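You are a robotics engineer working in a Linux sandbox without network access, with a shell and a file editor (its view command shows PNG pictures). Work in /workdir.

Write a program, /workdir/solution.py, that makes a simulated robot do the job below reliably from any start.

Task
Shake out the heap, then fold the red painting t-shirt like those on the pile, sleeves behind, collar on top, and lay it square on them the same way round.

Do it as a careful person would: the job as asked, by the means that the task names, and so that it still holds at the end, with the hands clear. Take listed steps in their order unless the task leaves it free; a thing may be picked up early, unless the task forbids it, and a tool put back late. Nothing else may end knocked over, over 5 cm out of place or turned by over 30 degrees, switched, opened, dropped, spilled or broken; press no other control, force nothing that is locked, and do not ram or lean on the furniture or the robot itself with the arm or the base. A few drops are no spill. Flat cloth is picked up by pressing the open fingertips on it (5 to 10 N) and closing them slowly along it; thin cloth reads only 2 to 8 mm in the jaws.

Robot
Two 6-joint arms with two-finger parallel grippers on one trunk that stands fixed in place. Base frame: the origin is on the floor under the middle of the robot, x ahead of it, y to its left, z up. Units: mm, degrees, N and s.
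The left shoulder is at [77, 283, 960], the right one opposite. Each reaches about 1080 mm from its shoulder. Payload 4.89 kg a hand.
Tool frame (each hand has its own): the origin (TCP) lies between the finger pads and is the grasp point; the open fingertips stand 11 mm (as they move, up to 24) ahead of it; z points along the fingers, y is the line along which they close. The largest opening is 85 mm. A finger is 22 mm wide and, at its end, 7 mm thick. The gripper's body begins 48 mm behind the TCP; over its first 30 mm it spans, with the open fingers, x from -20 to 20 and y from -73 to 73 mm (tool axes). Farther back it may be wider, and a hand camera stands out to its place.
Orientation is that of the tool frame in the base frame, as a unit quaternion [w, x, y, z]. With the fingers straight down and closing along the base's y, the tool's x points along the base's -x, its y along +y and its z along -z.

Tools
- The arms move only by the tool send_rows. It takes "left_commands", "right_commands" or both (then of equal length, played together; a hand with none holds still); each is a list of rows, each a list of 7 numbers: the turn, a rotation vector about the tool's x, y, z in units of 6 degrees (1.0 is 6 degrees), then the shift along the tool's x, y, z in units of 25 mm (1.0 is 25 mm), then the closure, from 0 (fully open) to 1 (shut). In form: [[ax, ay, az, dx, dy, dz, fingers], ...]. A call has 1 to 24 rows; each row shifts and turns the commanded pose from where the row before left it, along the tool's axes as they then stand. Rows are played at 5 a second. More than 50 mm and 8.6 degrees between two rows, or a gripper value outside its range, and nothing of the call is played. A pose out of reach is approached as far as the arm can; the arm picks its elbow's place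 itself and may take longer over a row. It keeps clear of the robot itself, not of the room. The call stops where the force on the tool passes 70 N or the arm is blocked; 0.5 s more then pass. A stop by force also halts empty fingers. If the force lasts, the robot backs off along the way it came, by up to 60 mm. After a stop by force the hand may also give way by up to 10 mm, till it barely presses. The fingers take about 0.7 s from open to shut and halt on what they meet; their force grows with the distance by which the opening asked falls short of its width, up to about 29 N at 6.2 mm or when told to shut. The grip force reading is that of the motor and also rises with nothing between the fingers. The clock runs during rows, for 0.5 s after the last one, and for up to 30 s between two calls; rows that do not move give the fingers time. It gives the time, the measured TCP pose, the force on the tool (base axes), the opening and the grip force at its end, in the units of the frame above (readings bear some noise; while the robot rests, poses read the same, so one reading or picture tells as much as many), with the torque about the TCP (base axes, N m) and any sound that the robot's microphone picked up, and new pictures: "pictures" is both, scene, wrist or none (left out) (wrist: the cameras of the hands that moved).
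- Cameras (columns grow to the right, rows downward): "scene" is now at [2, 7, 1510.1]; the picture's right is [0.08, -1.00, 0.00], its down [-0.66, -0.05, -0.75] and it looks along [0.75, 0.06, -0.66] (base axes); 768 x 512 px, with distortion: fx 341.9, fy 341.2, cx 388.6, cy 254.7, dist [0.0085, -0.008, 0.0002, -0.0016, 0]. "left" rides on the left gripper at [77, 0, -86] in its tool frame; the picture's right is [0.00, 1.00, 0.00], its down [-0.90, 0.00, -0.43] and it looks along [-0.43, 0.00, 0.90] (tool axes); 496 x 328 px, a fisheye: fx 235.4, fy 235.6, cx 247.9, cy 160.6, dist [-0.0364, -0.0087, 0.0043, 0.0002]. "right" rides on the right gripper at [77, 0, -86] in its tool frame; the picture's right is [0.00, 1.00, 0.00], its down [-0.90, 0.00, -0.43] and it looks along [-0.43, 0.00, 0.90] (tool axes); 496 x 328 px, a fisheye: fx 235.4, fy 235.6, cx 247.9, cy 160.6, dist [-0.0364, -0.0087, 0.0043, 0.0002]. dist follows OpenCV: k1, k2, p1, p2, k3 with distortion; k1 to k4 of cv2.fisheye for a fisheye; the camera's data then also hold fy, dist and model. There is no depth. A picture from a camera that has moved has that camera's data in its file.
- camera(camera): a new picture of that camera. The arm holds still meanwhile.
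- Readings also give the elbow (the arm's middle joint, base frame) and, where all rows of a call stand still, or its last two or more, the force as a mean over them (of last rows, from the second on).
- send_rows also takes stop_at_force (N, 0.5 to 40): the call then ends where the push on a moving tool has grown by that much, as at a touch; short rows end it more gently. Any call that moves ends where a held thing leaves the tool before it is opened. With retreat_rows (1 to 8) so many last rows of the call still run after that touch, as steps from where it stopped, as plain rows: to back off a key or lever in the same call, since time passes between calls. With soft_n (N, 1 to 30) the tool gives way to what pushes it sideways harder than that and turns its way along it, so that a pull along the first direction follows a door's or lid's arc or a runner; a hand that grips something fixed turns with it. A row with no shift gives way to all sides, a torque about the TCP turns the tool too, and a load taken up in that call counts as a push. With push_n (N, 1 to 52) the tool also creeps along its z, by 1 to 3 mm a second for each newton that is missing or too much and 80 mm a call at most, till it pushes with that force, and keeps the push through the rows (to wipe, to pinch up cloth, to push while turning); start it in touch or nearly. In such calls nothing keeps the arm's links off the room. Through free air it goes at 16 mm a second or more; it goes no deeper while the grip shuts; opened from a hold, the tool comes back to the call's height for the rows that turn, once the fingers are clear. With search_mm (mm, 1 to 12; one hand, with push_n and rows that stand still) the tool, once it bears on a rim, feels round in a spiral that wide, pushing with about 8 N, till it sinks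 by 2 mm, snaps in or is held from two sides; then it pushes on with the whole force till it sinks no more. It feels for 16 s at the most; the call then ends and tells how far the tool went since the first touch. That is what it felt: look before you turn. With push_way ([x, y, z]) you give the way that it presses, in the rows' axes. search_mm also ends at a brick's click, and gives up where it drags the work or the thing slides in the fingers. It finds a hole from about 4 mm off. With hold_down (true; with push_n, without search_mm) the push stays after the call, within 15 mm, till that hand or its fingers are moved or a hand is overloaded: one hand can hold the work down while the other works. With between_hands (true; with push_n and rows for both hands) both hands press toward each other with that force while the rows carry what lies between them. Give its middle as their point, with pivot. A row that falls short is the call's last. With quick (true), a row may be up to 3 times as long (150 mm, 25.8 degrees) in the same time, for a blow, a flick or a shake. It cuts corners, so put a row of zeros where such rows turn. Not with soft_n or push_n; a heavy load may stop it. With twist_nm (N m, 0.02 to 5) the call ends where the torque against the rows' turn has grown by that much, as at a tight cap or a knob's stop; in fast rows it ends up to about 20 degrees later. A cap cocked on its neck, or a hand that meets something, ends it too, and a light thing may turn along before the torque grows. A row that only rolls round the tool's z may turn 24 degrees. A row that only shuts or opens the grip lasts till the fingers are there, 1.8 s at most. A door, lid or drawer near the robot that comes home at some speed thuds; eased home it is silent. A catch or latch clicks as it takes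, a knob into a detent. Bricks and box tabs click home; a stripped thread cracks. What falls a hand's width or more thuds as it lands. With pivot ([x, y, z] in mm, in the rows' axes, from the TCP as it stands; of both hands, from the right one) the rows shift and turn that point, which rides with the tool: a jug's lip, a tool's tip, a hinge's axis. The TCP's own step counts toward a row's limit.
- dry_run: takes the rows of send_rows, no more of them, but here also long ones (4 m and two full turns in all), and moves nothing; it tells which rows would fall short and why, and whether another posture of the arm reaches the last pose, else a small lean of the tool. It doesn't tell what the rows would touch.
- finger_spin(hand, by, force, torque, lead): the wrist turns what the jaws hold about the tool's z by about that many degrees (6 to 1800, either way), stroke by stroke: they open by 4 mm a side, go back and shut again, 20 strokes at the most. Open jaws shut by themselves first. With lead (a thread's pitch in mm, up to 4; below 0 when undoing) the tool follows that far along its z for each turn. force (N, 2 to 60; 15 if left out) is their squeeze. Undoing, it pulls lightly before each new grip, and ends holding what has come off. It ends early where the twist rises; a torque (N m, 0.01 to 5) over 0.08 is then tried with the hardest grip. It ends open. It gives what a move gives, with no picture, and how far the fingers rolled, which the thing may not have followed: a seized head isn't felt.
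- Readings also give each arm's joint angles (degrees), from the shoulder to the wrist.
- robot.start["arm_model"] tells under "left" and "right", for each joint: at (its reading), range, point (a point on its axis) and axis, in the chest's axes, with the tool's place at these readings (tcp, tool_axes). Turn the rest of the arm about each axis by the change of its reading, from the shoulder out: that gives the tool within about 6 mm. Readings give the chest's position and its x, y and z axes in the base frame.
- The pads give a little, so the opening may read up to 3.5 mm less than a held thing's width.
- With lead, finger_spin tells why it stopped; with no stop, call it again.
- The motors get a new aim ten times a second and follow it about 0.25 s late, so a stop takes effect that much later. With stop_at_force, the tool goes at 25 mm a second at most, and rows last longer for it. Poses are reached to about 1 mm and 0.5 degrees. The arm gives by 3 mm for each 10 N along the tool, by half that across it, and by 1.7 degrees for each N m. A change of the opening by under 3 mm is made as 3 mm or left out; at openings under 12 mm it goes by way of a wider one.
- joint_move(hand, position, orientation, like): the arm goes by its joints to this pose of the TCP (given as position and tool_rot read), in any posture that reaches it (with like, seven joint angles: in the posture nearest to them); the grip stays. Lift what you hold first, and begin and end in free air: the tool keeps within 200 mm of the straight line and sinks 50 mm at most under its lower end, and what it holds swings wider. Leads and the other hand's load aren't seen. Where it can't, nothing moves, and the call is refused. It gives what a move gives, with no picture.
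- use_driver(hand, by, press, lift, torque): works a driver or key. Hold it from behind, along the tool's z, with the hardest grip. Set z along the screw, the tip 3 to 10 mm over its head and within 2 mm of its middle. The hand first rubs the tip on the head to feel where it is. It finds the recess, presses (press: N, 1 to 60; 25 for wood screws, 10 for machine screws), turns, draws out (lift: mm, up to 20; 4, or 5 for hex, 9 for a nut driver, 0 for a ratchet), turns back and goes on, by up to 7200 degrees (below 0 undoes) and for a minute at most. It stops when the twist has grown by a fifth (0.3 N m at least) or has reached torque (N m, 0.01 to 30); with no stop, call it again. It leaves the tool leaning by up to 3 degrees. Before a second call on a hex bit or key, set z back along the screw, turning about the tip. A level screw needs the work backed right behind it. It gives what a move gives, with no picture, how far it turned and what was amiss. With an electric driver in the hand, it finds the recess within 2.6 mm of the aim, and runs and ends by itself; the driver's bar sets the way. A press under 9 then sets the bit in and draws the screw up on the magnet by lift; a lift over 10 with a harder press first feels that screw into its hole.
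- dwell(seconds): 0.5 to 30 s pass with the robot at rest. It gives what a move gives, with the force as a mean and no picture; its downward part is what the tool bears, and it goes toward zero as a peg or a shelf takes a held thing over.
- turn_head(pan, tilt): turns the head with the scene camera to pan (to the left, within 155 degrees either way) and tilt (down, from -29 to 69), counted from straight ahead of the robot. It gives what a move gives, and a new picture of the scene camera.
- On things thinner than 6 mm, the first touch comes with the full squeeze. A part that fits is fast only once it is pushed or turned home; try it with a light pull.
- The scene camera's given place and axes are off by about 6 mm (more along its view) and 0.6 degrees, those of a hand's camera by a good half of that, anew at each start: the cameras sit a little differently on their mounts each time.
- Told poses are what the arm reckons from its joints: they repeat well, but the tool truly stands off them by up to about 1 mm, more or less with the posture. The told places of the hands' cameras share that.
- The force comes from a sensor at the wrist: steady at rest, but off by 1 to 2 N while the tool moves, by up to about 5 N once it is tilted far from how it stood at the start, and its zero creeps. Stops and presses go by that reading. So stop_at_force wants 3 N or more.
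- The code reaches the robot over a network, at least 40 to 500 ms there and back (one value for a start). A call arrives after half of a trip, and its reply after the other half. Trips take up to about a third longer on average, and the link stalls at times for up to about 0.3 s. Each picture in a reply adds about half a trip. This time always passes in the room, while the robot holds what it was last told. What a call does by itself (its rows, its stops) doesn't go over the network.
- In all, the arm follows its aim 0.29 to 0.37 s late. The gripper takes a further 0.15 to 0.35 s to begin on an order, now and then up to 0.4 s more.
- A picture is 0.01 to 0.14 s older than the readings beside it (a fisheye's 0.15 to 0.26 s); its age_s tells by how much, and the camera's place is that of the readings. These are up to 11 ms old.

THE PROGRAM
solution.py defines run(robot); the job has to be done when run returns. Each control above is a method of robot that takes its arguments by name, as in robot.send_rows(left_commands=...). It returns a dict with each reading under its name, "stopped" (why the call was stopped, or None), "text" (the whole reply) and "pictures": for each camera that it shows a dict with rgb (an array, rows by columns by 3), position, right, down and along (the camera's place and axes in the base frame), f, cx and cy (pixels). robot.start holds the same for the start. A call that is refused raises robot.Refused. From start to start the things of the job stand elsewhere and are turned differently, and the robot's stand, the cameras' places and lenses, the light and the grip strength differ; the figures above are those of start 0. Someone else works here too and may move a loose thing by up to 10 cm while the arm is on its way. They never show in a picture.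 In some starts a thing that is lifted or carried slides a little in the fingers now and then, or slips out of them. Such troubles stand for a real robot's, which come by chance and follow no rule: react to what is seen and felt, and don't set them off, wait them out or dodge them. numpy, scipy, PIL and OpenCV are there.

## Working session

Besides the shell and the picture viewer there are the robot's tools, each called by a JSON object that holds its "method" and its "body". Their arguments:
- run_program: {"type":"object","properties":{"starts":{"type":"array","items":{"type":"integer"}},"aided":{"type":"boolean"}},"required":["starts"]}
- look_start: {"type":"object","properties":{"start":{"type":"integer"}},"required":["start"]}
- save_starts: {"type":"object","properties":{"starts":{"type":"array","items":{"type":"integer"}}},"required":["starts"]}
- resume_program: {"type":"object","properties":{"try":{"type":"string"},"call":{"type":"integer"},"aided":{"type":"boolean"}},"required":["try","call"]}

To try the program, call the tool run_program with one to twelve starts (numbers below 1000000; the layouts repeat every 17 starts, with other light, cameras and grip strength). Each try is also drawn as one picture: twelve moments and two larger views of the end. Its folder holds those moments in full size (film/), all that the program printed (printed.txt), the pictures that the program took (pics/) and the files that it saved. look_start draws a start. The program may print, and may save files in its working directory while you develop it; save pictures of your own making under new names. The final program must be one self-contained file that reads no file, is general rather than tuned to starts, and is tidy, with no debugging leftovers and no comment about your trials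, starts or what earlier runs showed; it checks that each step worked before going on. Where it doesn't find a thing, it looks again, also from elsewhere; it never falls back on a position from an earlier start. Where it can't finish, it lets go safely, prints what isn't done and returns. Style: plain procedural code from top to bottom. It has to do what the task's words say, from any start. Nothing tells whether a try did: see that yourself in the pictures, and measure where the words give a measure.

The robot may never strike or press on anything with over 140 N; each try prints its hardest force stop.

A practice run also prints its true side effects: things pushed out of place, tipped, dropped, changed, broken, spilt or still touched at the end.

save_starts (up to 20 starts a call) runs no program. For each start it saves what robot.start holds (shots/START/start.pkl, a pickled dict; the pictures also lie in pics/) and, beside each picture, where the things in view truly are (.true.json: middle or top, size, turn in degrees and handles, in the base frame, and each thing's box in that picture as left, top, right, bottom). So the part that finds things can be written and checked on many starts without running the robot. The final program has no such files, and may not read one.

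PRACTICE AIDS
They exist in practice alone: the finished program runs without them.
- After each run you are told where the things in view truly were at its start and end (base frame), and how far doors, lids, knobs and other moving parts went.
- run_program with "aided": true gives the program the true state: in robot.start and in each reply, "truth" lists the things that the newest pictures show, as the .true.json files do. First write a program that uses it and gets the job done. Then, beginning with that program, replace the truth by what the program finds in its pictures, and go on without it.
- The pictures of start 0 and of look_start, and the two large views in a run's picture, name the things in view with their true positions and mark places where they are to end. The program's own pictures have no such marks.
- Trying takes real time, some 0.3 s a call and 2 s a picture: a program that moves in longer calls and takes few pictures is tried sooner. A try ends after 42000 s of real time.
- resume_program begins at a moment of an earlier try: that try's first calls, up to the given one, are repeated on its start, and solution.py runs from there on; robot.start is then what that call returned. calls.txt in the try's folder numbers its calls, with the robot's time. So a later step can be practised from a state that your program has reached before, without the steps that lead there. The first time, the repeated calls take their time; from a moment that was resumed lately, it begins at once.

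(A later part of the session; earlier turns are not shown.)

```bash
cd /workdir/dev; cat c_steps.py
```

```text
# ---------------------------------------------------------------- handling cloth

def lifted(hands, height=110.0):
    return dict(step=50, **{hand: (at(pose(hand)[0], max(pose(hand)[0][2], height)),) for hand in hands})


def opened(hands, gap=36.0):
    return dict(rows=1, **{hand: (None, None, closure_for(gap)) for hand in hands})


def survey(middle, *before, level=4.0):
    """After these legs, look down on the cloth with both hands' cameras, one from each side."""
    views = {hand: looking(hand, middle + [0.0, 215.0 * SIDE[hand], 0.0], 395.0, tilt=0.0) for hand in HANDS}
    reply = move(*before, dict(step=110, **views), dict(rows=1), pictures='wrist')
    pictures = [reply['pictures'][hand] for hand in HANDS]
    return find_cloth(pictures, level), pictures


def peer(point, height, *before):
    """After these legs, take a picture with the left hand's camera over this point."""
    views = dict(left=looking('left', point, height), right=parked(), step=110)
    return move(*before, views, dict(rows=1), pictures='wrist')['pictures']['left']


def pinch_pose(hand, point, closing, gap, level, inward):
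    """The pose with both fingertips on the cloth, turned and leaning as little as the reach needs.
    Close to the other hand, the fingers lean inward, so that the wrists stay apart."""
    poses = []
    for aside in (0.0, 15.0, -15.0, 30.0, -30.0, 45.0, -45.0, 60.0, -60.0, 90.0):
        yaw = handy_yaw(hand, point, closing + aside)
        toward = yaw if abs(wrap(yaw - (bearing(hand, point) if inward is None else inward))) < 90.0 else yaw + 180.0
        for angle in range(0 if inward is None else 9, 49, 3):
            rot = lean(toward, angle) * down(yaw)
            place = at(point, level + 11.0 * np.sin(np.radians(angle))) - rot.apply([0, 0, finger_length(gap)])
            if all(arm_balls(hand, place - rot.apply([0, 0, back]), rot) is not None for back in (-15.0, 110.0)):
                poses.append((0.6 * abs(aside) + angle, aside, angle, place, rot))
                break
    if not poses:
        raise Trouble('the cloth is out of reach of the %s hand' % hand)
    dev_log('pose', hand, np.round(point[:2]), 'aside, lean', min(poses, key=lambda each: each[0])[1:3])  #dev
    return min(poses, key=lambda each: each[0])[1:]


def inward_headings(places):
    """For hands that work close together, the heading from each to the other."""
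    if len(places) < 2 or length(places['left'] - places['right']) > 230.0:
        return dict.fromkeys(places)
    return dict(left=heading(places['right'] - places['left']), right=heading(places['left'] - places['right']))


def pinch(cloth, targets, gap=45.0, level=6.0, **others):
    """Pinch up the cloth at hand: (point, closing heading). Tells by how much each hand is turned aside."""
    inward = inward_headings({hand: point for hand, (point, _) in targets.items()})
    aside, cells = {}, points(cloth)
    for attempt, gap in enumerate((gap, gap + 12.0, gap + 22.0)):
        poses = {hand: pinch_pose(hand, *target, gap, level, inward[hand]) for hand, target in targets.items()}
        above = {hand: (place - rot.apply([0, 0, 110.0]), rot, closure_for(gap)) for hand, (_, _, place, rot) in poses.items()}
        again = [opened(targets, gap), lifted(targets, 70.0)] if attempt else []
        reply = move(*again, dict(step=110, **above, **others), dict(rows=1), pictures='wrist')
        near, touch = {}, {}
        for hand, (aside[hand], _, place, rot) in poses.items():
            shift = cloth_shift(reply['pictures'][hand], cloth, targets[hand][0], min(level, 12.0))
            shift = np.zeros(3) if shift is None else shift  #dev
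            if shift is None:
                raise Trouble('the cloth is no longer where it was seen')
            near[hand], touch[hand] = (place + shift - rot.apply([0, 0, 18.0]),), (place + shift,)
        move(dict(step=48, **near), dict(step=18, **touch))
        upright = [hand for hand in targets if poses[hand][1] < 10]
        for hands in [upright] + [[hand] for hand in targets if hand not in upright]:
            if hands:
                press = {} if hands is upright else dict(push_way=poses[hands[0]][3].inv().apply(-UP).tolist())
                call('send_rows', push_n=7.0 + 1.5 * attempt, pictures='none', **press,
                     **{hand + '_commands': [[0, 0, 0, 0, 0, 0, 1.0]] for hand in hands})
        for hand in targets:
            S['pressed'][hand], S['closure'][hand] = 4.0, 1.0
        targets = {hand: (point + 7.0 * unit(cells[np.linalg.norm(cells - point, axis=1) < 70.0].mean(axis=0) - point), closing)
                   for hand, (point, closing) in targets.items() if not holds(hand)}
        if not targets:
            return aside
        dev_log('MISSED', list(targets))  #dev
    raise Trouble('the fingers did not catch the cloth')


def holds(hand):
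    return S['closure'][hand] == 1.0 and S['now'][hand + '_finger_gap'] > 0.8


def fingertips(hand):
    point, rot = pose(hand)
    return at(point + rot.apply([0, 0, finger_length(0.0)]), 0.0)


def check_hold(hands):
    for hand in hands:
        if not holds(hand):
            raise Trouble('the cloth slipped from the %s hand' % hand)


def letting_go():
    """Legs that bring what the hands hold down onto the table, open them and lift them."""
    high = [hand for hand in HANDS if holds(hand) and pose(hand)[0][2] > 140.0]
    if not high:
        return [opened(HANDS), lifted(HANDS, 150.0)]
    shift = [S['near'] + 150.0, 265.0, 0.0] - (pose('left')[0] + pose('right')[0]) / 2 if len(high) == 2 or \
        length(pose('left')[0] - pose('right')[0]) < 520.0 else np.zeros(3)
    return [dict(step=60, **{hand: (at(pose(hand)[0] + shift, 140.0),) for hand in HANDS}), opened(HANDS), lifted(HANDS, 200.0)]


def side_by_side(middle, angle, span, yaws, tilt=0.0, **pace):
    """A leg that puts the hands on either side of this point, across this heading."""
    return dict(**pace, **{hand: (middle + way(angle + 90.0) * SIDE[hand] * span / 2, lean(angle, tilt) * down(yaws[hand]))
                           for hand in HANDS})


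def carried_yaws(middle, angle, span):
    """The yaws with which the hands hold the cloth as they do now, when they stand across this heading."""
    turn = wrap(angle + 90.0 - heading(pose('left')[0] - pose('right')[0]))
    yaws = {}
    for hand in HANDS:
        easy = easy_yaw(hand, middle + way(angle + 90.0) * SIDE[hand] * span / 2)
        yaws[hand] = easy + np.clip(wrap(yaw_of(hand) + turn - easy), -145.0, 145.0)
    return yaws


def raised(hands, height):
    return dict(step=45, **{hand: (pose(hand)[0] + UP * height,) for hand in hands})


def swing_and_lay(middle):
    """Lift the cloth by both hands, swing it out and lay it down beyond the hands. Then look at it."""
    span = min(length(pose('left')[0] - pose('right')[0]) - 10.0, OPT['span'])
    yaws = carried_yaws(middle, 0.0, span)

    def both(ahead, z, tilt, **pace):
        return side_by_side(middle + [ahead, 0.0, z], 0.0, span, yaws, tilt, **pace)

    top, fast, out = 423.0, dict(step=149, turn=25), 285.0
    while out > 200.0 and any(distance(hand, both(out, top, 0.0)[hand][0]) > 980.0 for hand in HANDS):
        out -= 5.0

    def fling(style):
        high = top + (55.0 if style == 8 else 0.0)
        legs = [raised(HANDS, 40.0), both(out, high, 30.0, step=70), dict(rows=2)]
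        if style in (6, 7):
            legs += [dict(rows=4)]
        else:
            legs += [both(out - 285.0, high, 0.0, rows=2, **fast), dict(rows=1), both(out, high + 10.0, 30.0, rows=2, **fast)]
            legs += [dict(rows=1)] * {0: 1, 1: 2, 2: 3, 3: 1, 4: 2, 5: 0, 8: 1}[style]
        if style in (3, 4):
            legs += [both(out - 50.0, 297.0, 25.0, **fast), both(out * 0.55, 175.0, 16.0, **fast), both(out * 0.25, 80.0, 8.0, **fast)]
        elif style == 6:
            legs += [both(out - 15.0, 360.0, 28.0, step=70), both(out * 0.6, 290.0, 20.0, step=70), both(out * 0.3, 190.0, 10.0, step=70), both(15.0, 80.0, 0.0, step=70)]
        elif style == 7:
            legs += [both(out - 110.0, 330.0, 20.0, **fast), both(out * 0.25, 225.0, 10.0, **fast), both(15.0, 95.0, 0.0, **fast)]
        else:
            legs += [both(out * 0.84, high - 265.0, 25.0, rows=2, **fast), both(out * 0.56, 70.0, 16.0, **fast), both(55.0, 44.0, 6.0, **fast)]
        move(*legs, both(0.0, 34.0, 0.0, step=35), pictures='scene' if D['tag'] == 'swing' else 'none')
        check_hold(HANDS)

    if D['tag'] == 'sleeves' and OPT['styles']:
        dev_flings(fling, middle, out)
    else:
        fling(0)
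    return survey(middle + [200.0, 0.0, 0.0], opened(HANDS), lifted(HANDS))


def laying_poses(ends, toward, yaws, level, tilt, stroke):
    """The poses in which to let go of edges that were drawn toward this heading: the fingers
    point back along the cloth, as far as the arms allow."""
    inward, poses = inward_headings(ends), {}
    for hand, end in ends.items():
        upright = down(yaws[hand]) if inward[hand] is None else lean(inward[hand], 10.0) * down(yaws[hand])
        last = at(end + way(toward) * stroke, level + 30.0)
        for angle in np.arange(tilt, -1.0, -5.0):
            rot = lean(toward + 180.0, angle) * upright
            back = last - rot.apply([0, 0, 85.0])
            if min(distance(each, last - rot.apply([0, 0, 266.0])) for each in HANDS) > 320.0 and arm_balls(hand, back, rot) is not None \
                    and kept_clear(hand, back, rot)[0] > back[0] - 10.0:
                break
        rot = lean(bearing(hand, end), lean_to_reach(hand, last - way(bearing(hand, end)) * 8.0, rot)) * rot
        slant = np.degrees(np.arccos(-rot.apply([0, 0, 1])[2]))
        dev_log('lay', hand, np.round(end[:2]), 'fingers', rot.apply([0, 0, 1]).round(2))  #dev
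        poses[hand] = (at(end, level + 0.4 * slant) - rot.apply([0, 0, finger_length(0.0)]), rot)
    return poses


def stroke_and_leave(poses, stroke):
    """Legs that let go of the edges, stroke them flat and withdraw the fingers."""
    return [opened(poses), dict(step=18, **{hand: (place + stroke,) for hand, (place, _) in poses.items()}),
            dict(step=45, **{hand: (place + stroke - rot.apply([0, 0, 85.0]),) for hand, (place, rot) in poses.items()})]


def turn_over(ends, toward, height, aside, level, tilt=35.0, stroke=28.0):
    """Legs that carry the held edges over in an arc to their ends and leave them there."""
    finals = laying_poses(ends, toward, {hand: yaw_of(hand) - 2.0 * aside[hand] for hand in ends}, level, tilt, stroke)
    legs = []
    for t in np.arange(1, 10) / 9:
        s = 0.5 * t + 0.25 * (1 - np.cos(np.pi * t))
        legs.append(dict(step=100))
        for hand, (place, rot) in finals.items():
            start = pose(hand)
            turning = Slerp([0, 1], Rotation.concatenate([start[1], rot]))
            legs[-1][hand] = (start[0] + (place - start[0]) * s + UP * height * max(np.sin(np.pi * t), 0.0) ** 0.8, turning(s))
    return legs + stroke_and_leave(finals, way(toward) * stroke)


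# ---------------------------------------------------------------- sliding the pile

def curve(start, end, toward, step):
    """Poses (point, heading) between two, moving always toward their heading plus this angle."""
    size = length(end[0] - start[0])
    knots = np.array([start[0], start[0] + way(start[1] + toward) * size / 3, end[0] - way(end[1] + toward) * size / 3, end[0]])
    poses = []
    for t in np.linspace(0.0, 1.0, int(size / step) + 2):
        point = np.array([(1 - t) ** 3, 3 * t * (1 - t) ** 2, 3 * t * t * (1 - t), t ** 3]) @ knots
        speed = np.array([(1 - t) ** 2, 2 * t * (1 - t), t * t]) @ np.diff(knots, axis=0)
        poses.append((point, start[1] + wrap(heading(speed) - toward - start[1])))
    return poses


def outline(middle, angle, along, across):
    return np.array([middle + way(angle) * along * i / 2 + way(angle + 90.0) * across * j / 2
                     for i, j in ((1, 1), (1, 0), (1, -1), (-1, -1), (-1, 0), (-1, 1))])


def push_pile(poses, toward):
    """Slide the pile through these poses with the open left fingers. Gives a picture of it afterwards."""
    half = (S['pile']['width'] if toward % 180.0 else S['pile']['length']) / 2 + OPT['half']
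    start = poses[0][0] - way(poses[0][1] + toward) * half
    turn = 0.0 if abs(wrap(poses[0][1] + toward - easy_yaw('left', start))) < 155.0 else 180.0

    def behind(middle, angle, back, z, step):
        rot = lean(angle + toward, OPT['pt']) * down(angle + toward + turn)
        tips = at(middle - way(angle + toward) * (half + back), z + 3.0 + 11.0 * np.sin(np.radians(OPT['pt'])))
        return dict(left=(tips - rot.apply([0, 0, finger_length(85.0)]), rot, 0.0), step=step)

    move(behind(*poses[0], 35.0, 150.0, 110), behind(*poses[0], 35.0, 25.0, 45), behind(*poses[0], 30.0, 0.0, 15),
         behind(*poses[0], 0.0, 0.0, 15), *[behind(*each, 0.0, 0.0, 48) for each in poses[1:]], pictures=OPT['push_pics'])
    return peer(poses[-1][0], 400.0, behind(*poses[-1], 25.0, 10.0, 28), behind(*poses[-1], 35.0, 150.0, 60))


def seen_pile(picture):
    pile = find_pile(picture, S['pile_top'] - 10.0)
    if pile is None:
        raise Trouble('lost sight of the pile')
    return pile['middle'], pile['angle']


def way_to_packet(start, fold, angle):
    """The poses through which the pile slides sideways to just before the fold; None if there is no room."""
    size = S['pile']['length'] + 30.0, S['pile']['width'] + 20.0
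    ways = []
    for gap in range(40, 161, 10):
        goal = fold - way(angle) * (gap + size[0] / 2)
        poses = curve(start, (goal, angle), -90.0, OPT['ps'])
        corners = np.concatenate([outline(*each, *size) for each in poses]) - fold
        beside = corners[abs(corners @ way(angle + 90.0)) < 140.0]
        bend = np.max(abs(np.diff([each[1] for each in poses]))) / OPT['ps']
        hands = [distance(hand, goal - way(angle) * 125.0 + way(angle + 90.0) * 100.0 * SIDE[hand]) for hand in HANDS]
        if np.max(beside @ way(angle)) < -15.0 and bend < 0.27 and (gap == 40 or goal[0] > 65.0 and min(hands) > 310.0):
            ways.append((gap + 300.0 * bend, poses))
    return min(ways, key=lambda each: each[0])[1] if ways else None


def fetch_pile(fold, angle):
    """Slide the pile to just before the folded shirt, where both hands reach it. Tells its pose."""
    now = seen_pile(peer(S['pile']['middle'], 400.0))
    S['home'] = now
    for _ in range(4):
        off = now[0] - fold
        dev_log('fetch: along', round(off @ way(angle)), 'across', round(off @ way(angle + 90.0)), 'turn', round(now[1] - angle))  #dev
        if abs(off @ way(angle + 90.0)) < 45.0:
            return now
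        for shift in (0, -30, 30, -60, 60, -90, 90, -120, 120, -150, -180):
            start = now[0] + way(now[1]) * shift, now[1]
            poses = way_to_packet(start, fold, angle)
            if poses:
                break
        else:
            raise Trouble('there is no room to slide the pile')
< truncated lines 281-337 >
...max(axis=0)
        near = reach(-35.0, 100.0).min(axis=0)
        lead = (pile['middle'] - spot(70.0, 0.0)) @ way(0.75 * angle + 0.25 * pile['angle'])
        excesses = [(far - 880.0, 0.5), (far - 1020.0, 3), (far - 1050.0, 20), (430.0 - near, 0.5), (325.0 - near, 20),
                    (265.0 - reach(-80.0, 155.0).min(axis=0), 20), (lead - 10.0, 1), (-50.0 - lead, 0.5),
                    (35.0 - spot(48.0, -155.0)[:, 0], 10), (35.0 - spot(48.0, 155.0)[:, 0], 10), (80.0 - spot(70.0, 0.0)[:, 0], 10),
                    (spot(500.0, 85.0)[:, 0] + 100.0 - S['wall'], 3), (25.0 - spot(456.0, -175.0)[:, 1], 10), (20.0 - spot(100.0, -235.0)[:, 1], 5)]
        excesses += [(45.0 - off_pile(spot(*tip)), 5) for tip in ((40.0, 220.0), (134.0, 260.0), (217.0, 207.0), (456.0, 175.0))]
        cost = sum(np.maximum(excess, 0.0) * weight for excess, weight in excesses) + 2.0 * abs(angle) + 1.5 * abs(angle - pile['angle'])
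        places.append((cost.min(), necks[np.argmin(cost)], float(angle)))
    dev_log('place', min(places, key=lambda place: place[0]))  #dev
    return min(places, key=lambda place: place[0])[1:]


def find_work():
    """Find the table, feel its height, and find the pile on it. Tells where the heap lies."""
    picture = S['now']['pictures']['scene']
    set_frame(0.0, [0.0, 0.0, 0.0], 1e4)
    table = find_table(picture)
    for pan, tilt in ((0, 50), (-30, 45), (30, 45), (-60, 40), (60, 40)):
        if table is None:
            picture = call('turn_head', pan=pan, tilt=tilt)['pictures']['scene']
            table = find_table(picture)
    if table is None:
        raise Trouble('found no table with a red shirt on it')
    set_frame(*table)
    heap = points(find_cloth([picture], 50.0)).mean(axis=0)
    move(dict(step=70, **{hand: (pose(hand)[0] - [30.0, 0.0, 55.0],) for hand in HANDS}))
    for y in (650.0, 950.0, 350.0):
        pile = find_pile(peer(np.array([220.0, y, 0.0]), 400.0), 36.0)
        if pile:
            break
    else:
        raise Trouble('found no pile of folded shirts')
    felt = feel_height(pile['middle'] + [60.0, -235.0, 0.0], 0.0) - 2.0
    dev_log('table felt', round(felt + S['origin'][2], 1))  #dev
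    set_frame(table[0], table[1] + UP * felt, table[2])
    S['pile_top'] = feel_height(pile['middle'], 40.0) - 2.0
    dev_log('pile felt', round(S['pile_top'], 1))  #dev
    S['pile_top'] = 43.0  #dev
    S['pile'] = find_pile(peer(pile['middle'], 400.0, lifted(['left'], 150.0)), S['pile_top'] - 10.0) or pile
    S['near'] = near_line()
    return heap


def shake_out(cloth, tip, angle):
    """Lift the shirt by this tip, shake it, lay it down as a rope and take both its ends."""
    pinch(cloth, dict(left=(tip - way(angle) * 22.0, angle + 90.0)), gap=60.0, level=8.0, right=parked())
    spot = np.array([S['near'] + 130.0, 260.0, 0.0])
    ends = [np.array([x, y, 0.0]) for x in range(45, 300, 10) for y in range(30, 91, 10)]
    end = min(ends, key=lambda end: end[0] + 2.0 * end[1] + 999.0 * (min(distance(hand, end) for hand in HANDS) < 320.0))
    start = np.array([425.0, end[1] + np.sqrt(600.0 ** 2 - (425.0 - end[0]) ** 2), 0.0])
    ahead = unit(end - start)
    rot = down(bearing('left', spot) + np.clip(wrap(yaw_of('left') - bearing('left', spot)), -60.0, 60.0))
    shakes = [dict(left=(at(spot, z),), step=149) for z in (465.0, 605.0, 465.0, 605.0, 465.0, 585.0)]
    move(dict(left=(at(pose('left')[0] * 0.6 + spot * 0.4, 250.0),), step=70), dict(left=(at(spot, 585.0), rot), step=90), *shakes)
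    check_hold(['left'])
    dev_mark('rope')  #dev
    move(dict(left=(at(start, 585.0), lean(0.0, 25.0) * rot), step=65), dict(rows=1),
         *[dict(left=(at(start + ahead * far, z), lean(0.0, tilt) * rot), step=step)
           for far, z, tilt, step in ((20.0, 535.0, 25.0, 55), (280.0, 330.0, 10.0, 70), (480.0, 130.0, 0.0, 75), (600.0, 38.0, 0.0, 55))])
    check_hold(['left'])
    cloth = survey((start + end) / 2, opened(['left']), lifted(['left']), dict(left=(at(start * 0.6 + end * 0.4, 260.0),), step=120))[0]
    take_tips(cloth, corner(cloth, heading(-ahead)), corner(cloth, heading(ahead)))


def take_tips(cloth, *tips):
    tips = [dev_check(hand, *tip, None) for hand, tip in zip(HANDS, tips)]  #dev
    pinch(cloth, {hand: (tip - way(angle) * 24.0, angle + 90.0) for hand, (tip, angle) in zip(HANDS, tips)}, gap=50.0, level=9.0)


def spread_out():
    """Held by two tips, swing the shirt out and take new hold till its hem lies open at the far side."""
    for attempt in range(4):
        middle = np.array([S['near'], 265.0, 0.0])
        middle[0] -= np.clip(distance('right', middle + [300.0, -210.0, 0.0]) - 950.0, 0.0, 20.0)
        dev_mark('diag' if attempt == 0 else 'sleeves')  #dev
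        cloth, pictures = swing_and_lay(middle)
        hem = hem_corners(cloth, 0.0)
        if hem:
            return cloth, pictures, hem
        side = 1.0 if corner(cloth, 0.0)[0][1] > middle[1] else -1.0
        tips = corner(cloth, side * 25.0), corner(cloth, -side * 105.0)
        take_tips(cloth, *(tips if side > 0 else tips[::-1]))
    raise Trouble('the hem did not come to lie open')


def lay_flat(cloth, hem, neck, angle):
    """Lift the shirt by both corners of its hem and lay it down smooth, collar first."""
    across = unit(hem[0] - hem[1])
    outward = heading(across) - 90.0
    pinch(cloth, {hand: (point - across * SIDE[hand] * 20.0 - way(outward) * 13.0, outward) for hand, point in zip(HANDS, hem)})
    dev_mark('flat')  #dev
    span = length(pose('left')[0] - pose('right')[0])
    yaws = carried_yaws(neck + way(angle) * 200.0, angle, span)

    def both(along, z, tilt, step):
        return side_by_side(at(neck + way(angle) * along, z), angle, span, yaws, tilt, step=step)

    def lay(style):
        top, pace = 530.0, 149 if style == 1 else OPT['pace']
        shakes = [both(-80.0, top + dz, 0.0, 149) for dz in (-100.0, 20.0, -100.0, 0.0)] if OPT['shake'] and not style else []
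        move(raised(HANDS, 40.0), both(170.0, 330.0, 20.0, 70), both(-80.0, top, 0.0, 70), *shakes, dict(rows=2), pictures='none' if style else 'scene')
        check_hold(HANDS)
        wiggle = [side_by_side(at(neck + way(angle) * 290.0 + way(angle + 90.0) * y, 235.0), angle, span, yaws, 18.0, step=110)
                  for y in (0.0, 110.0, -110.0, 0.0)] if style == 2 else []
        move(both(-55.0, 465.0, 0.0, 45), both(70.0, 398.0, 15.0, pace), both(208.0, 314.0, 25.0, pace), *wiggle, both(355.0, 177.0, 12.0, pace),
             both(422.0, 75.0, 0.0, 60), both(440.0, 34.0, 0.0, 25), pictures='scene' if style else 'none')
        check_hold(HANDS)

    for style in OPT['lays']:
        dev_mark('lay%d' % style)
        lay(style)
    OPT['lays'] = []
    dev_mark('flat')  #dev
    lay(0)
    return survey(neck + way(angle) * 230.0, opened(HANDS), lifted(HANDS))


def beyond(point, angle):
    """The cells that lie beyond this point toward this heading."""
    ahead = way(angle)
    return (GRID_X[:, None] - point[0]) * ahead[0] + (GRID_Y - point[1]) * ahead[1] > 0


def fold_side(cloth, shape, side, part):
    """Fold the sleeve or the hem of one side of the shirt onto its back."""
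    neck, angle, size, slices = shape
    ahead, outward = way(angle), way(angle + 90.0 * side)
    fold = S['pile']['width'] / 2 + OPT['fold']
    if part == 'sleeve':
        tip = corner(cloth & ~beyond(neck + ahead * size * 0.55, angle), angle + OPT['sleeve_dir'] * side)[0]
        start = tip - outward * OPT['sleeve_in'] + ahead * np.clip(140.0 - (tip - neck) @ ahead, -OPT['sleeve_mid'], OPT['sleeve_mid'])
        end = start + outward * (2 * fold + OPT['sleeve_w'] - (tip + start - 2 * neck) @ outward) - ahead * OPT['sleeve_back']
        end += ahead * max(OPT['sleeve_d'] - (end - neck) @ ahead, 0.0)
    else:
        tip = corner(cloth & beyond(neck + ahead * size * 0.7, angle), angle + 55.0 * side)[0]
        start = tip - outward * 13.0 - ahead * 22.0
        end = neck + ahead * (size - 22.0) + outward * (2 * fold + 7.0 - np.median(slices[-12:, 1] - slices[-12:, 2]) / 2)
    inside = max(18.0 - start[1], 0.0) / abs(outward[1])
    start, end = start - outward * inside, end + outward * inside

    def strain(hand):
        reaches = np.array([distance(hand, start), distance(hand, end - outward * 170.0)])
        return np.sum(np.maximum(reaches - 870.0, 0.0) + 10.0 * np.maximum(310.0 - reaches, 0.0) + 0.1 * abs(reaches - 600.0))

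    dev_mark(part + 'RL'[side > 0])  #dev
    hand = min(HANDS, key=strain)
    other = dict(right=parked()) if hand == 'left' else dict(left=(np.array([pose('left')[0][0] - 40.0, max(start[1] + 280.0, end[1] + 380.0), 300.0]),))
    aside = pinch(cloth, {hand: (start, angle + 90.0)}, gap=OPT['sleeve_gap'] if part == 'sleeve' else 45.0, **other)
    legs = turn_over({hand: end}, angle - 90.0 * side, 22.0 + 0.2 * length(end - start), aside, 17.0)
    return survey(neck + ahead * size / 2, *legs, level=8.0)[0]


def near_corners(cloth, origin, angle, half, inset):
    """For each hand, a point this far inside the cloth's near end and half to the side of its middle."""
    ahead, left = way(angle), way(angle + 90.0)
    cells = points(cloth) - origin
    return {hand: origin + left * SIDE[hand] * half +
            ahead * (np.percentile(cells[abs(cells @ left - SIDE[hand] * half) < 12.0] @ ahead, 1.0) + inset) for hand in HANDS}


def fold_in_half(cloth, angle):
    """Carry the shoulders over the hem, so that the shirt gets the pile's length with its collar on top."""
    origin, angle, size, slices = measure(cloth, angle)
    dev_shape('strip', origin, angle, size, slices)  #dev
    dev_mark('half')  #dev
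    ahead = way(angle)
    grips = near_corners(cloth, origin, angle, OPT['half_b'], OPT['half_in'])
    aside = pinch(cloth, {hand: (point, angle) for hand, point in grips.items()}, gap=OPT['half_gap'], level=11.0)
    far = 2 * (S['pile']['length'] + OPT['longer']) + 7.0 - 0.8 * OPT['half_stroke']
    ends = {hand: fingertips(hand) + ahead * (far - 2 * (point - origin) @ ahead) + way(angle + 90.0) * SIDE[hand] * OPT['half_spread']
            for hand, point in grips.items()}
    back = 0.0
    while any(distance(hand, end + ahead * (OPT['half_stroke'] - back)) > 1055.0 for hand, end in ends.items()):
        back += 10.0
    if back:
        dev_log('back', back)  #dev
        move(raised(HANDS, 12.0), dict(step=30, **{hand: (pose(hand)[0] + UP * 15.0 - ahead * (back + 10.0),) for hand in HANDS}))
    legs = turn_over({hand: end - ahead * back for hand, end in ends.items()}, angle, OPT['arch'], aside, OPT['half_level'],
                     OPT['half_tilt'], OPT['half_stroke'])
    return find_cloth([peer(origin + ahead * (far * 0.75 - back), 380.0, *legs)], 16.0), angle


def draw_onto_pile(cloth, shape, pile):
    """Pinch both corners of the fold and draw the folded shirt up onto the pile that lies before it."""
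    fold, angle, size, slices = shape
    half = max(np.median(slices[:6, 1] - slices[:6, 2]) / 2 - OPT['draw_side'], 76.0)
    grips = near_corners(cloth, fold, angle, half, OPT['draw_in'])
    pinch(cloth, {hand: (point, angle) for hand, point in grips.items()}, gap=OPT['draw_gap'], level=17.0)
    middle, last = pile
    packet = fold + way(angle) * size / 2
    start = at(pose('left')[0] + pose('right')[0], 0.0) / 2
    ends = {hand: middle + spin(last - angle).apply(fingertips(hand) - packet + way(angle) * OPT['draw_short']
                                                    + way(angle + 90.0) * SIDE[hand] * OPT['draw_spread']) for hand in HANDS}
    finals = laying_poses(ends, last + 180.0, {hand: yaw_of(hand) + last - angle for hand in HANDS}, S['pile_top'] + OPT['draw_level'],
                          OPT['draw_tilt'], OPT['draw_stroke'])
    end = at(finals['left'][0] + finals['right'][0], 0.0) / 2
    path = curve((start, angle), (end, last), 180.0, 5.0)
    far = length(end - start)
    legs = []
    for togo, height in [(far - 8.0, 0.0)] + OPT['draw_path']:
        t = max(1.0 - togo / far, 0.03)
        point, course = path[int(t * (len(path) - 1))]
        legs.append(dict(step=OPT['draw_step'] if len(legs) else 45))
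        for hand, (place, rot) in finals.items():
            turning = Slerp([0, 1], Rotation.concatenate([pose(hand)[1], rot]))
            aside = spin(course - angle).apply(pose(hand)[0] - start) * (1 - t) + spin(course - last).apply(place - end) * t
            legs[-1][hand] = (at(point + aside, place[2] + height), turning(t))
    move(*legs, dict(step=20, **finals), pictures='both')
    check_hold(HANDS)
    dev_mark('laid')  #dev
    picture = peer(middle, 430.0, *stroke_and_leave(finals, way(last + 180.0) * OPT['draw_stroke']))
    return find_cloth([picture], S['pile_top'] + 8.0)


def do_job():
    heap = find_work()
    neck, angle = choose_place(S['pile'])
    dev_mark('heap')  #dev
    tip = None
    for _ in range(3):
        try:
            if tip is None:
                cloth = find_cloth([peer(heap + [40.0, 0.0, 0.0], 345.0)], 10.0)
                tip = loose_end(cloth)
            shake_out(cloth, *tip)
            cloth, pictures, hem = spread_out()
            dev_log('spots', paint_spots(pictures, cloth))  #dev
            if paint_spots(pictures, cloth) >= 3:
                tip = corner(cloth, 115.0)
                continue
            for _ in range(2):
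                cloth, pictures = lay_flat(cloth, hem, neck, angle)
                shape = measure(cloth, angle, 0.52)
                dev_log('spots', paint_spots(pictures, cloth), 'area', cloth.sum() * CELL ** 2)  #dev
                dev_shape('flat', *shape)  #dev
                break
            break
        except Trouble as trouble:
            dev_log('TROUBLE', trouble)  #dev
            print(D['tag'], trouble)
            cloth = survey(np.array([S['near'] + 200.0, 265.0, 0.0]), *letting_go())[0]
            tip = loose_end(cloth)
    for side, part in OPT['order']:
        cloth = fold_side(cloth, shape, side, part)
    cloth, angle = fold_in_half(cloth, shape[1])
    shape = measure(cloth, angle)
    dev_shape('packet', *shape)  #dev
    dev_mark('fetch')  #dev
    pile = fetch_pile(*shape[:2])
    dev_mark('draw')  #dev
    cloth = draw_onto_pile(cloth, shape, pile)
    dev_final(cloth, pile)  #dev
    middle, angle = shirt_pose(cloth, pile[1])
    dev_mark('return')  #dev

    def see(picture):
        moved, turned = shirt_pose(find_cloth([picture], S['pile_top'] + 8.0), S['home'][1])
        return moved + spin(turned - angle).apply(pile[0] - middle), pile[1] + turned - angle

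    pile = return_pile(pile, see)
    dev_final(D['cloth'], pile)  #dev


def shirt_pose(cloth, angle):
    middle, turned = rectangle(points(cloth))[:2]
    return middle, angle + (turned - angle + 45.0) % 90.0 - 45.0


def run(robot):
    S.update(robot=robot, now=dict(robot.start), pressed={hand: 0.0 for hand in HANDS},
             closure={hand: max(closure_for(robot.start[hand + '_finger_gap']), 0.0) for hand in HANDS})
    dev_run(do_job)  #dev
```

```bash
cd /workdir/dev; cat z_dev.py v.py mk.sh fake.py
```

```text
# ---- development hooks
import os,time,pickle,traceback
D={'n':0,'tag':'start'}
LOW=[(235,35),(150,35),(60,20),(15,6)]
MID=[(235,75),(175,140),(115,130),(55,80),(12,22)]
FULL=[(235,100),(225,215),(190,215),(130,165),(60,92),(12,25)]
OPT=dict(span=385.0,half=14.0,pt=8.0,ps=40.0,push_pics='both',pace=70,shake=True,fold=13.0,sleeve_d=65.0,
 styles=[0,1,2,3,4,5,6,7,8],lays=[],sleeve_dir=100.,sleeve_in=24.,sleeve_mid=15.,sleeve_w=38.,sleeve_back=12.,sleeve_gap=45.,
 half_b=86.0,half_in=18.0,half_gap=52.0,longer=30.0,half_stroke=28.0,half_tilt=20.0,half_level=28.0,arch=140.0,half_spread=3.,
 draw_side=22.0,draw_in=20.0,draw_gap=55.0,draw_short=5.0,draw_level=14.0,draw_tilt=0.0,draw_stroke=15.0,draw_step=45.0,draw_path=MID,draw_spread=3.,
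 order=[(-1,'sleeve'),(-1,'hem'),(1,'sleeve'),(1,'hem')])
def dev_flings(fling,middle,out):
    score={}; D['tag']='swing'
    def one(st):
        fling(st); o=dev_truth()
        if not o or D.get('fake'): return 0
        K=[in_frame(k) for k in o[0]['own_corners'][:2]]
        dev_log('SWING',st,'out',out,'u',[round(k[0]-middle[0]) for k in K],'z',[round(k[2]) for k in K],'w',round(length(K[0]-K[1])),'open',o[0]['lies_open'])
        return K[0][0]+K[1][0]+length(K[0]-K[1])
    for st in OPT['styles']: score[st]=one(st)
    best=max(score,key=score.get)
    if best!=OPT['styles'][-1]:
        for _ in range(3):
            if one(best)>score[best]-35: break
    OPT['styles']=[]; D['tag']='sleeves'
def dev_log(*a):
    print(*a,file=D['log'],flush=True)
def dev_truth(name='red painting'):
    t=S['now'].get('truth') or []
    return [o for o in t if o['name'].startswith(name)]
def dev_reply(control,arguments,r):
    D['n']+=1; now=S['now']
    extra=[l for l in r['text'].split('\n') if l and not l.startswith(('left_','right_','chest','head pan','time_s','left joints','right joints'))]
    rows=len(arguments.get('left_commands') or arguments.get('right_commands') or [])
    dev_log(f"#{D['n']} {D['tag']} {control[:4]}{rows}{'P' if 'push_n' in arguments else ''} real {time.time()-D['t0']:.0f} sim {now['time_s']}",*[f"{h[0]}:{np.round(pose(h)[0]).astype(int).tolist()} g{now[h+'_finger_gap']} f{now[h+'_grasp_force']} F{np.round(now[h+'_force']).astype(int).tolist()}" for h in HANDS],'STOP '+str(r['stopped']) if r['stopped'] else '',' | '.join(extra)[:200])
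    if r.get('pictures'):
        for o in dev_truth():
            dev_log('   T',[np.round(in_frame(k)).astype(int).tolist() for k in o['own_corners']],'neck',np.round(in_frame(o['neck'])).astype(int).tolist(),'open',o['lies_open'],'top',o['top_z']-738)
        if D['tag'] in('fetch','draw','laid','return','fin'):
            for o in dev_truth('folded'): dev_log('   P',in_frame(o['centre']).round(),round(o['yaw']+90+np.degrees(S['turn'].as_rotvec()[2])))
        if not D.get('fake'): pickle.dump(dict(r,frame=(-np.degrees(S['turn'].as_rotvec()[2]),S['origin'],S['wall'])),open(f"k{D['n']:03d}_{D['tag']}.pkl",'wb'))
def dev_mark(tag): D['tag']=tag
def dev_guard(hand,p,q,need):
    if length(p-q)>1 or need>45: dev_log('   guard',hand,p.round(),(q-p).round(),'lean',need)
def dev_cloth(pictures,level,cloth): D['cloth']=cloth
def dev_check(name,tip,angle,idx):
    o=dev_truth()
    if o and not D.get('fake'):
        K=[in_frame(k) for k in o[0]['own_corners']]; d=[length((k-tip)[:2]) for k in K]
        dev_log('check',name,tip.round(),round(angle),'dist',np.round(d))
    return tip,angle
def dev_shape(name,origin,angle,size,slices):
    dev_log('shape',name,origin.round()[:2],round(angle,1),'len',round(size),'\n     L',slices[::2,1].round().astype(int).tolist(),'\n     R',slices[::2,2].round().astype(int).tolist())
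def dev_final(cloth,pile):
    D['tag']='fin'
    m,a,l,w=rectangle(points(cloth)); d=m-pile[0]
    s='final off %.0f %.0f turn %.0f size %.0f x %.0f fill %.2f'%(d@way(pile[1]),d@way(pile[1]+90),wrap(a-pile[1]),l,w,cloth.sum()*CELL**2/l/w)
    dev_log(s); print(s)
    call('camera',camera='scene')
def dev_run(job):
    D['log']=open('log.txt','w'); D['t0']=time.time(); D['start']=int(os.getcwd().split('start')[-1])
    OPT.update(VARIANTS.get(D['start'],{})); dev_log(OPT)
    try: job()
    except Exception:
        dev_log(traceback.format_exc()); print(D['tag'],traceback.format_exc().strip().split('\n')[-1][:200])
        try: D['tag']='fail'; call('camera',camera='scene')
        except Exception: pass
VARIANTS={
68:dict(draw_path=FULL,lays=[1]),
69:dict(draw_path=MID,lays=[2],sleeve_dir=70.),
71:dict(draw_path=LOW,draw_step=100.,lays=[1],sleeve_in=12.,sleeve_gap=40.),
72:dict(draw_path=MID,draw_step=90.,lays=[2],sleeve_dir=125.),
73:dict(draw_path=FULL,sleeve_mid=60.,half_stroke=45.),
75:dict(draw_path=MID,sleeve_dir=70.,sleeve_in=12.,sleeve_gap=40.,draw_stroke=0.,half_spread=8.),
76:dict(draw_path=LOW,draw_step=100.,sleeve_dir=125.,sleeve_in=14.,half_stroke=12.),
77:dict(draw_path=FULL,draw_step=70.,sleeve_mid=60.,sleeve_in=12.,sleeve_gap=40.,draw_spread=8.),
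78:dict(draw_path=MID,draw_step=90.,shake=False,lays=[1],draw_in=12.,draw_gap=60.),
79:dict(draw_path=MID,shake=False,lays=[2],half_in=12.,half_gap=60.),
82:dict(draw_path=MID,sleeve_dir=70.,draw_spread=8.,draw_stroke=30.),
84:dict(draw_path=LOW,draw_step=60.,sleeve_mid=60.,half_spread=8.,draw_stroke=0.)}
#!/bin/bash
cd /workdir/dev; cat "$@" > /workdir/solution.py; python3 -m py_compile /workdir/solution.py; date
import pickle,json,sys,os,numpy as np,cv2
from scipy.spatial.transform import Rotation as Rot
exec(open('/workdir/dev/lib1.py').read().split("SIDE={'left'")[0].split('def init')[0]); SIDE={'left':1,'right':-1}
exec('def joints'+open('/workdir/dev/lib1.py').read().split('def joints')[1])
class Refused(Exception): pass
SH=np.array([(0,25),(60,0),(155,48),(271,134),(207,217),(172,206),(175,456)],float); SH=np.vstack([SH,SH[::-1]*[-1,1]])
def segdist(a,b,c,d):
    t=np.linspace(0,1,8)[:,None]; P=a+(b-a)*t; Q=c+(d-c)*t
    return np.linalg.norm(P[:,None]-Q[None],axis=2).min()
class Fake:
    Refused=Refused
    def __init__(s,n,G):
        s.G=G; s.n=n; s.start=pickle.load(open(f'/workdir/shots/{n%17}/start.pkl','rb'))
        s.tr=json.load(open(f'/workdir/shots/{n%17}/pics/000_scene.true.json'))['things']+json.load(open(f'/workdir/shots/{n%17}/pics/000_left.true.json'))['things']
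        s.r=dict(s.start); s.r['text']=''; s.poly=None; s.cmd={}; s.minarm=1e9; s.bad=[]; s.last={}; s.rays={}; s.minshelf=1e9
    def world(s,released):
        G=s.G; tag=G['D']['tag']; way=G['way']; S=G['S']
        L,R=G['pose']('left')[0],G['pose']('right')[0]
        def put(o,a,pts): return np.array([o+way(a)*x+way(a+90)*y for x,y in pts])[:,:2]
        if s.poly is None:
            o=[x for x in s.tr if x['name'].startswith('red paint')][0]; c=G['in_frame'](o['centre']); k=G['in_frame'](o['own_corners'][2]); a=G['heading'](k-c)
            s.poly=put(c,a,[(70,-35),(125,-35),(125,35),(70,35),(40,100),(-60,95),(-90,0),(-60,-95),(40,-100)])
            ps=[x for x in s.tr if x['name'].startswith('folded')]
            if ps: o=max(ps,key=lambda x:x['centre'][2]); s.pile=(G['in_frame'](o['centre']),o['yaw']+90+np.degrees(S['turn'].as_rotvec()[2]))
            else: s.pile=(np.array([170+s.n%17*3,640+(s.n%3)*40,0.]),[-22,22][s.n%2])
            K={0:(218,736,8),1:(219,734,14),2:(205,728,8),4:(158,672,3),5:(231,762,26),6:(188,628,12),7:(203,729,-1),8:(213,747,10),9:(180,685,-18),10:(205,651,-18),11:(209,655,-25),13:(215,674,-5),14:(175,647,5)}.get(s.n%17)
            if K: s.pile=(np.array([K[0],K[1],0.]),K[2])
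        if released:
            P={h:G['in_frame'](p) for h,p in s.rel.items()}
            if tag=='rope':
                e=P['left']; st=np.array([425,e[1]+np.sqrt(600**2-(425-e[0])**2),0]); s.poly=put(e,G['heading'](st-e),[(-10,0),(200,60),(380,50),(550,0),(380,-50),(200,-60)])
            if tag in('diag','sleeves','flat'):
                m=(P['left']+P['right'])/2; a=G['heading'](P['left']-P['right'])-90; s.m,s.a=m,a
                if tag=='diag': s.poly=put(m,a,[(0,-225),(170,-195),(325,25),(260,85),(205,65),(0,235)])
                if tag=='sleeves': s.poly=put(m,a,[(0,-230),(50,-190),(280,-215),(352,120),(70,172),(60,215),(0,230)])
                if tag=='flat': s.poly=put(m,a,[(d-443,np.clip(b,-225,225)) for b,d in SH]); s.lim=[-225,225]; s.hl=[-999,999]
            if tag[:-1] in('sleeve','hem') and tag[-1] in 'LR':
                i=int(tag[-1]=='L'); (s.lim if tag[0]=='s' else s.hl)[i]=105*(1 if i else -1)
                s.poly=put(s.m,s.a,[(d-443,np.clip(b,*(s.lim if d<300 else s.hl))) for b,d in SH])
            if tag=='half':
                m=sum(P.values())/len(P); s.poly=put(m,s.a,[(50,105),(50,-105),(-190,-105),(-190,105)])
            if tag=='laid': s.poly=put(sum(P.values())/2,s.pile[1],[(-25,105),(-25,-105),(215,-105),(215,105)]); s.on=True
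    def shove(s,p,R):
        G=s.G; way=G['way']; p=G['in_frame'](p); R=G['S']['turn']*R
        if G['D']['tag'] not in('fetch','return') or p[2]>22: return
        c,a=s.pile; yaw=G['split'](R)[1]; k=round((G['heading'](c-p)-a)/90); half=122 if k%2==0 else 113
        if (c-p)@way(a+90*k)<half+2:
            na=a+(yaw-a+45)%90-45; nc=G['at'](p,0)+way(na+90*k)*half
            if getattr(s,'on',0): s.poly=(G['spin'](na-a).apply(np.c_[s.poly,np.zeros(len(s.poly))]-G['at'](c,0))+nc)[:,:2]
            s.pile=(nc,na)
    def render(s,h):
        G=s.G; pic=dict(s.start['pictures'][h])
        if h=='scene': return pic
        p=np.array(s.r[h+'_position']); q=s.r[h+'_tool_rot']; R=Rot.from_quat([*q[1:],q[0]])
        pic.update(position=p+R.apply([77,0,-86]),right=R.apply([0,1,0]),down=R.apply([-0.9026,0,-0.4305]),along=R.apply([-0.4305,0,0.9026]))
        if h not in s.rays:
            uv=np.stack(np.meshgrid(np.arange(496.),np.arange(328.)),-1).reshape(-1,1,2); K=np.array([[pic['f'],0,pic['cx']],[0,pic['fy'],pic['cy']],[0,0,1]])
            s.rays[h]=cv2.fisheye.undistortPoints(uv,K,np.array(pic['dist'][:4],float)).reshape(328,496,2)
        xy=s.rays[h]; A=G['S']['turn'].apply(np.array([pic['right'],pic['down'],pic['along']])); d=xy[...,:1]*A[0]+xy[...,1:]*A[1]+A[2]; o=G['in_frame'](pic['position'])
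        tex=np.zeros((1100,1700,3),np.uint8)+120; tex[200:1000,200:1500]=(200,175,125)
        def px(P): return np.round(np.asarray(P)[:,1::-1]+200).astype(np.int32)
        def samp(t,z):
            P=o+d*((z-o[2])/np.minimum(d[...,2:],-0.01)); return cv2.remap(t,(P[...,1]+200).astype(np.float32),(P[...,0]+200).astype(np.float32),cv2.INTER_LINEAR)
        end=getattr(s,'on',0)
        t2=np.zeros_like(tex); c,a=s.pile; way=G['way']
        cv2.fillPoly(t2,[px([c+way(a)*x+way(a+90)*y for x,y in((113,105),(113,-105),(-113,-105),(-113,105))])],(100,165,110))
        cv2.ellipse(t2,tuple(px([c+way(a)*113])[0].tolist()),(60,60),-a,180,360,(80,135,90),12)
        cv2.fillPoly(t2 if end else tex,[px(s.poly)],(175,75,65))
        im=samp(tex,5); i2=samp(t2,59 if end else 34); m=i2.max(2)>60; im[m]=i2[m]
        g=s.r[h+'_finger_gap']; x=int(20+g*1.0)
        for sg in (-1,1): cv2.fillPoly(im,[np.array([(248+sg*x,205),(248+sg*(x+25),205),(248+sg*(x+130),328),(248+sg*(x-10),328)])],(40,40,40))
        pic['rgb']=im; return pic
    def rep(s,dt,cams=(),released=False,stopped=None):
        s.r['time_s']=round(s.r['time_s']+dt+0.8,1); s.G['S']['now'].update(s.r); s.world(released)
        s.r['pictures']={c:s.render(c) for c in cams}; s.r['stopped']=stopped
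        return dict(s.r)
    def send_rows(s,left_commands=None,right_commands=None,quick=False,pictures='none',push_n=None,stop_at_force=None,**k):
        cm={h:r for h,r in (('left',left_commands),('right',right_commands)) if r}; n=len(next(iter(cm.values()))); G=s.G
        assert all(1<=len(r)<=24 and len(r)==n for r in cm.values())
        st={}; s.rel={}; stopped=None
        for h in SIDE:
            q=s.r[h+'_tool_rot']; st[h]=[np.array(s.r[h+'_position']),Rot.from_quat([*q[1:],q[0]])]
            if h in cm and h in s.cmd: st[h][0]=s.cmd.pop(h)
        for i in range(n):
            for h,rows in cm.items():
                r=rows[i]; p,R=st[h]; m=3 if quick else 1
                if np.linalg.norm(r[3:6])*25>50*m or np.linalg.norm(r[:3])*6>8.6*m or not 0<=r[6]<=1: raise Refused(str(r))
                p=p+R.apply(np.array(r[3:6])*25); R=R*Rot.from_rotvec(np.radians(np.array(r[:3])*6)); st[h]=[p,R]
                j=joints(h,p,R); tag=G['D']['tag']
                if h=='left': s.shove(p,R)
                pf=G['in_frame'](p); w=G['in_frame'](p-R.apply([0,0,242]))
                if G['distance'](h,w)<(285 if pf[2]<70 else 240): s.bad.append((tag,h,'near',round(G['distance'](h,w)),pf.round().tolist()))
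                if j is None or j[2]<5 or j[2]>160 or abs(j[5])>170 or j[1]>110 or j[1]<-90 or abs(j[0])>165 or not 12<j[4]<168: s.bad.append((tag,h,G['in_frame'](p).round().tolist(),None if j is None else j.round().tolist()))
                elif h in s.last and np.abs(j-s.last[h]).max()>42: s.bad.append((tag,h,'jump',(j-s.last[h]).round().tolist()))
                if j is not None: s.last[h]=j
                if s.r[h+'_finger_gap']<6 and r[6]<0.9 and tag not in('start',): s.rel[h]=p
                s.r[h+'_finger_gap']=max(3,85*(1-r[6]))
            B={h:G['arm_balls'](h,G['in_frame'](st[h][0]),G['S']['turn']*st[h][1]) for h in SIDE}
            if B['left'] is not None and B['right'] is not None:
                a,b=B['left'],B['right']; d=(np.linalg.norm(a[:,None,:3]-b[None,:,:3],axis=2)-a[:,None,3]-b[None,:,3]).min()
                if d<s.minarm: s.minarm=d; s.armtag=(G['D']['tag'],G['D']['n'],i,[int(v) for v in np.unravel_index((np.linalg.norm(a[:,None,:3]-b[None,:,:3],axis=2)-a[:,None,3]-b[None,:,3]).argmin(),(10,10))],[G['in_frame'](st[h][0]).round().tolist() for h in SIDE])
            if stop_at_force and i==n-2: stopped='force'; break
        for h in cm:
            p,R=st[h]; q=R.as_quat(); s.r[h+'_position']=p.tolist(); s.r[h+'_tool_rot']=[q[3],*q[:3]]
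            if push_n: s.cmd[h]=p+R.apply([0,0,4])
        return s.rep(0.2*n+(2 if push_n else 0),{'none':[],'wrist':list(cm),'both':list(cm)+['scene'],'scene':['scene']}[pictures],bool(s.rel),stopped)
    def camera(s,camera): return s.rep(-0.5,[camera])
    def turn_head(s,**k): return s.rep(0.5,['scene'])
    def dwell(s,seconds): return s.rep(seconds)
if __name__=='__main__':
    for n in [int(a) for a in sys.argv[1:]] or range(17):
        G={}; exec(open('/workdir/solution.py').read(),G); G['D']['fake']=True
        os.makedirs(f'/tmp/f/x_start{n}',exist_ok=True); os.chdir(f'/tmp/f/x_start{n}')
        r=Fake(n,G); print(n,end=' '); G['run'](r)
        print('    t',r.r['time_s'],'calls',G['D']['n'],'arms',round(r.minarm),r.armtag,'near',G['S'].get('near'),'bad',len(r.bad),r.bad[:3]); os.system(r"grep -h '^place\|^fetch\|^shift .* goal\|^return\|^back' log.txt | sed 's/np.float64//g;s/array//g' | cut -c1-70 | tr '\n' '|'; echo")
```

```bash
cd /workdir/dev; sed -n 276,342p c_steps.py
```

```text
            poses = way_to_packet(start, fold, angle)
            if poses:
                break
        else:
            raise Trouble('there is no room to slide the pile')
        dev_log('shift', shift, 'goal', poses[-1])  #dev
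        toward = -90.0 if shift == 0 else 0.0 if shift > 0 else 180.0
        if shift:
            poses = curve(now, (start[0] + way(now[1] + toward) * 15.0, now[1]), toward, OPT['ps'])
        now = seen_pile(push_pile(poses, toward))
    raise Trouble('the pile did not slide')


def return_pile(now, see):
    """Slide the pile back to where it was; see(picture) tells its pose."""
    home = S['home']
    for _ in range(4):
        off, turn = home[0] - now[0], wrap(home[1] - now[1])
        dev_log('return: off', off.round(), 'turn', round(turn))  #dev
        if length(off) < 28.0:
            return now
        along, across = off @ way(now[1] + turn / 2), off @ way(now[1] + turn / 2 + 90.0)
        toward = 90.0 * np.sign(across) if abs(across) > min(abs(along), 100.0) else 90.0 - 90.0 * np.sign(along)
        far, aside = (abs(across), -along * np.sign(across)) if toward % 180.0 else (abs(along), across * np.sign(along))
        turn = np.clip(turn, -far / 6.0, far / 6.0)
        aside = np.clip(aside, -far * far / 2000.0, far * far / 2000.0)
        ahead = now[1] + turn / 2 + toward
        goal = now[0] + way(ahead) * far + way(ahead + 90.0) * aside, now[1] + turn
        dev_log('goal', goal)  #dev
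        now = see(push_pile(curve(now, goal, toward, OPT['ps']), toward))
    raise Trouble('the pile did not slide back')


# ---------------------------------------------------------------- the steps

def near_line():
    """The nearest line across the table on which both hands can work in comfort."""
    for x in np.arange(35.0, 300.0, 5.0):
        line = [np.array([x, y, 0.0]) for y in range(40, 481, 40)]
        if all(distance(hand, point) > 300.0 for hand in HANDS for point in line) and \
                S['turn'].inv().apply(line[0])[0] + S['origin'][0] > 295.0:
            break
    return x


def choose_place(pile):
    """Where the neck of the flat shirt is to lie, and the heading of its hem: on the table,
    beside the pile, and neither too far from the arms nor too near them."""
    necks = np.array([[x, y, 0.0] for x in range(10, 281, 10) for y in range(220, 351, 10)])
    places = []
    for angle in range(-28, 13, 4):
        def spot(along, across):
            return necks + way(angle) * along + way(angle + 90.0) * across

        def reach(along, across):
            return np.array([np.linalg.norm((spot(along, across * SIDE[hand]) - S['base'][hand])[:, :2], axis=1) for hand in HANDS])

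        def off_pile(point):
            return np.maximum(abs((point - pile['middle']) @ way(pile['angle'])) - pile['length'] / 2,
                              abs((point - pile['middle']) @ way(pile['angle'] + 90.0)) - pile['width'] / 2)

        far = np.maximum(reach(440.0, 155.0), reach(488.0, 85.0)).max(axis=0)
        near = reach(-35.0, 100.0).min(axis=0)
        lead = (pile['middle'] - spot(70.0, 0.0)) @ way(0.75 * angle + 0.25 * pile['angle'])
        excesses = [(far - 880.0, 0.5), (far - 1020.0, 3), (far - 1050.0, 20), (430.0 - near, 0.5), (325.0 - near, 20),
                    (265.0 - reach(-80.0, 155.0).min(axis=0), 20), (lead - 10.0, 1), (-50.0 - lead, 0.5),
                    (35.0 - spot(48.0, -155.0)[:, 0], 10), (35.0 - spot(48.0, 155.0)[:, 0], 10), (80.0 - spot(70.0, 0.0)[:, 0], 10),
```

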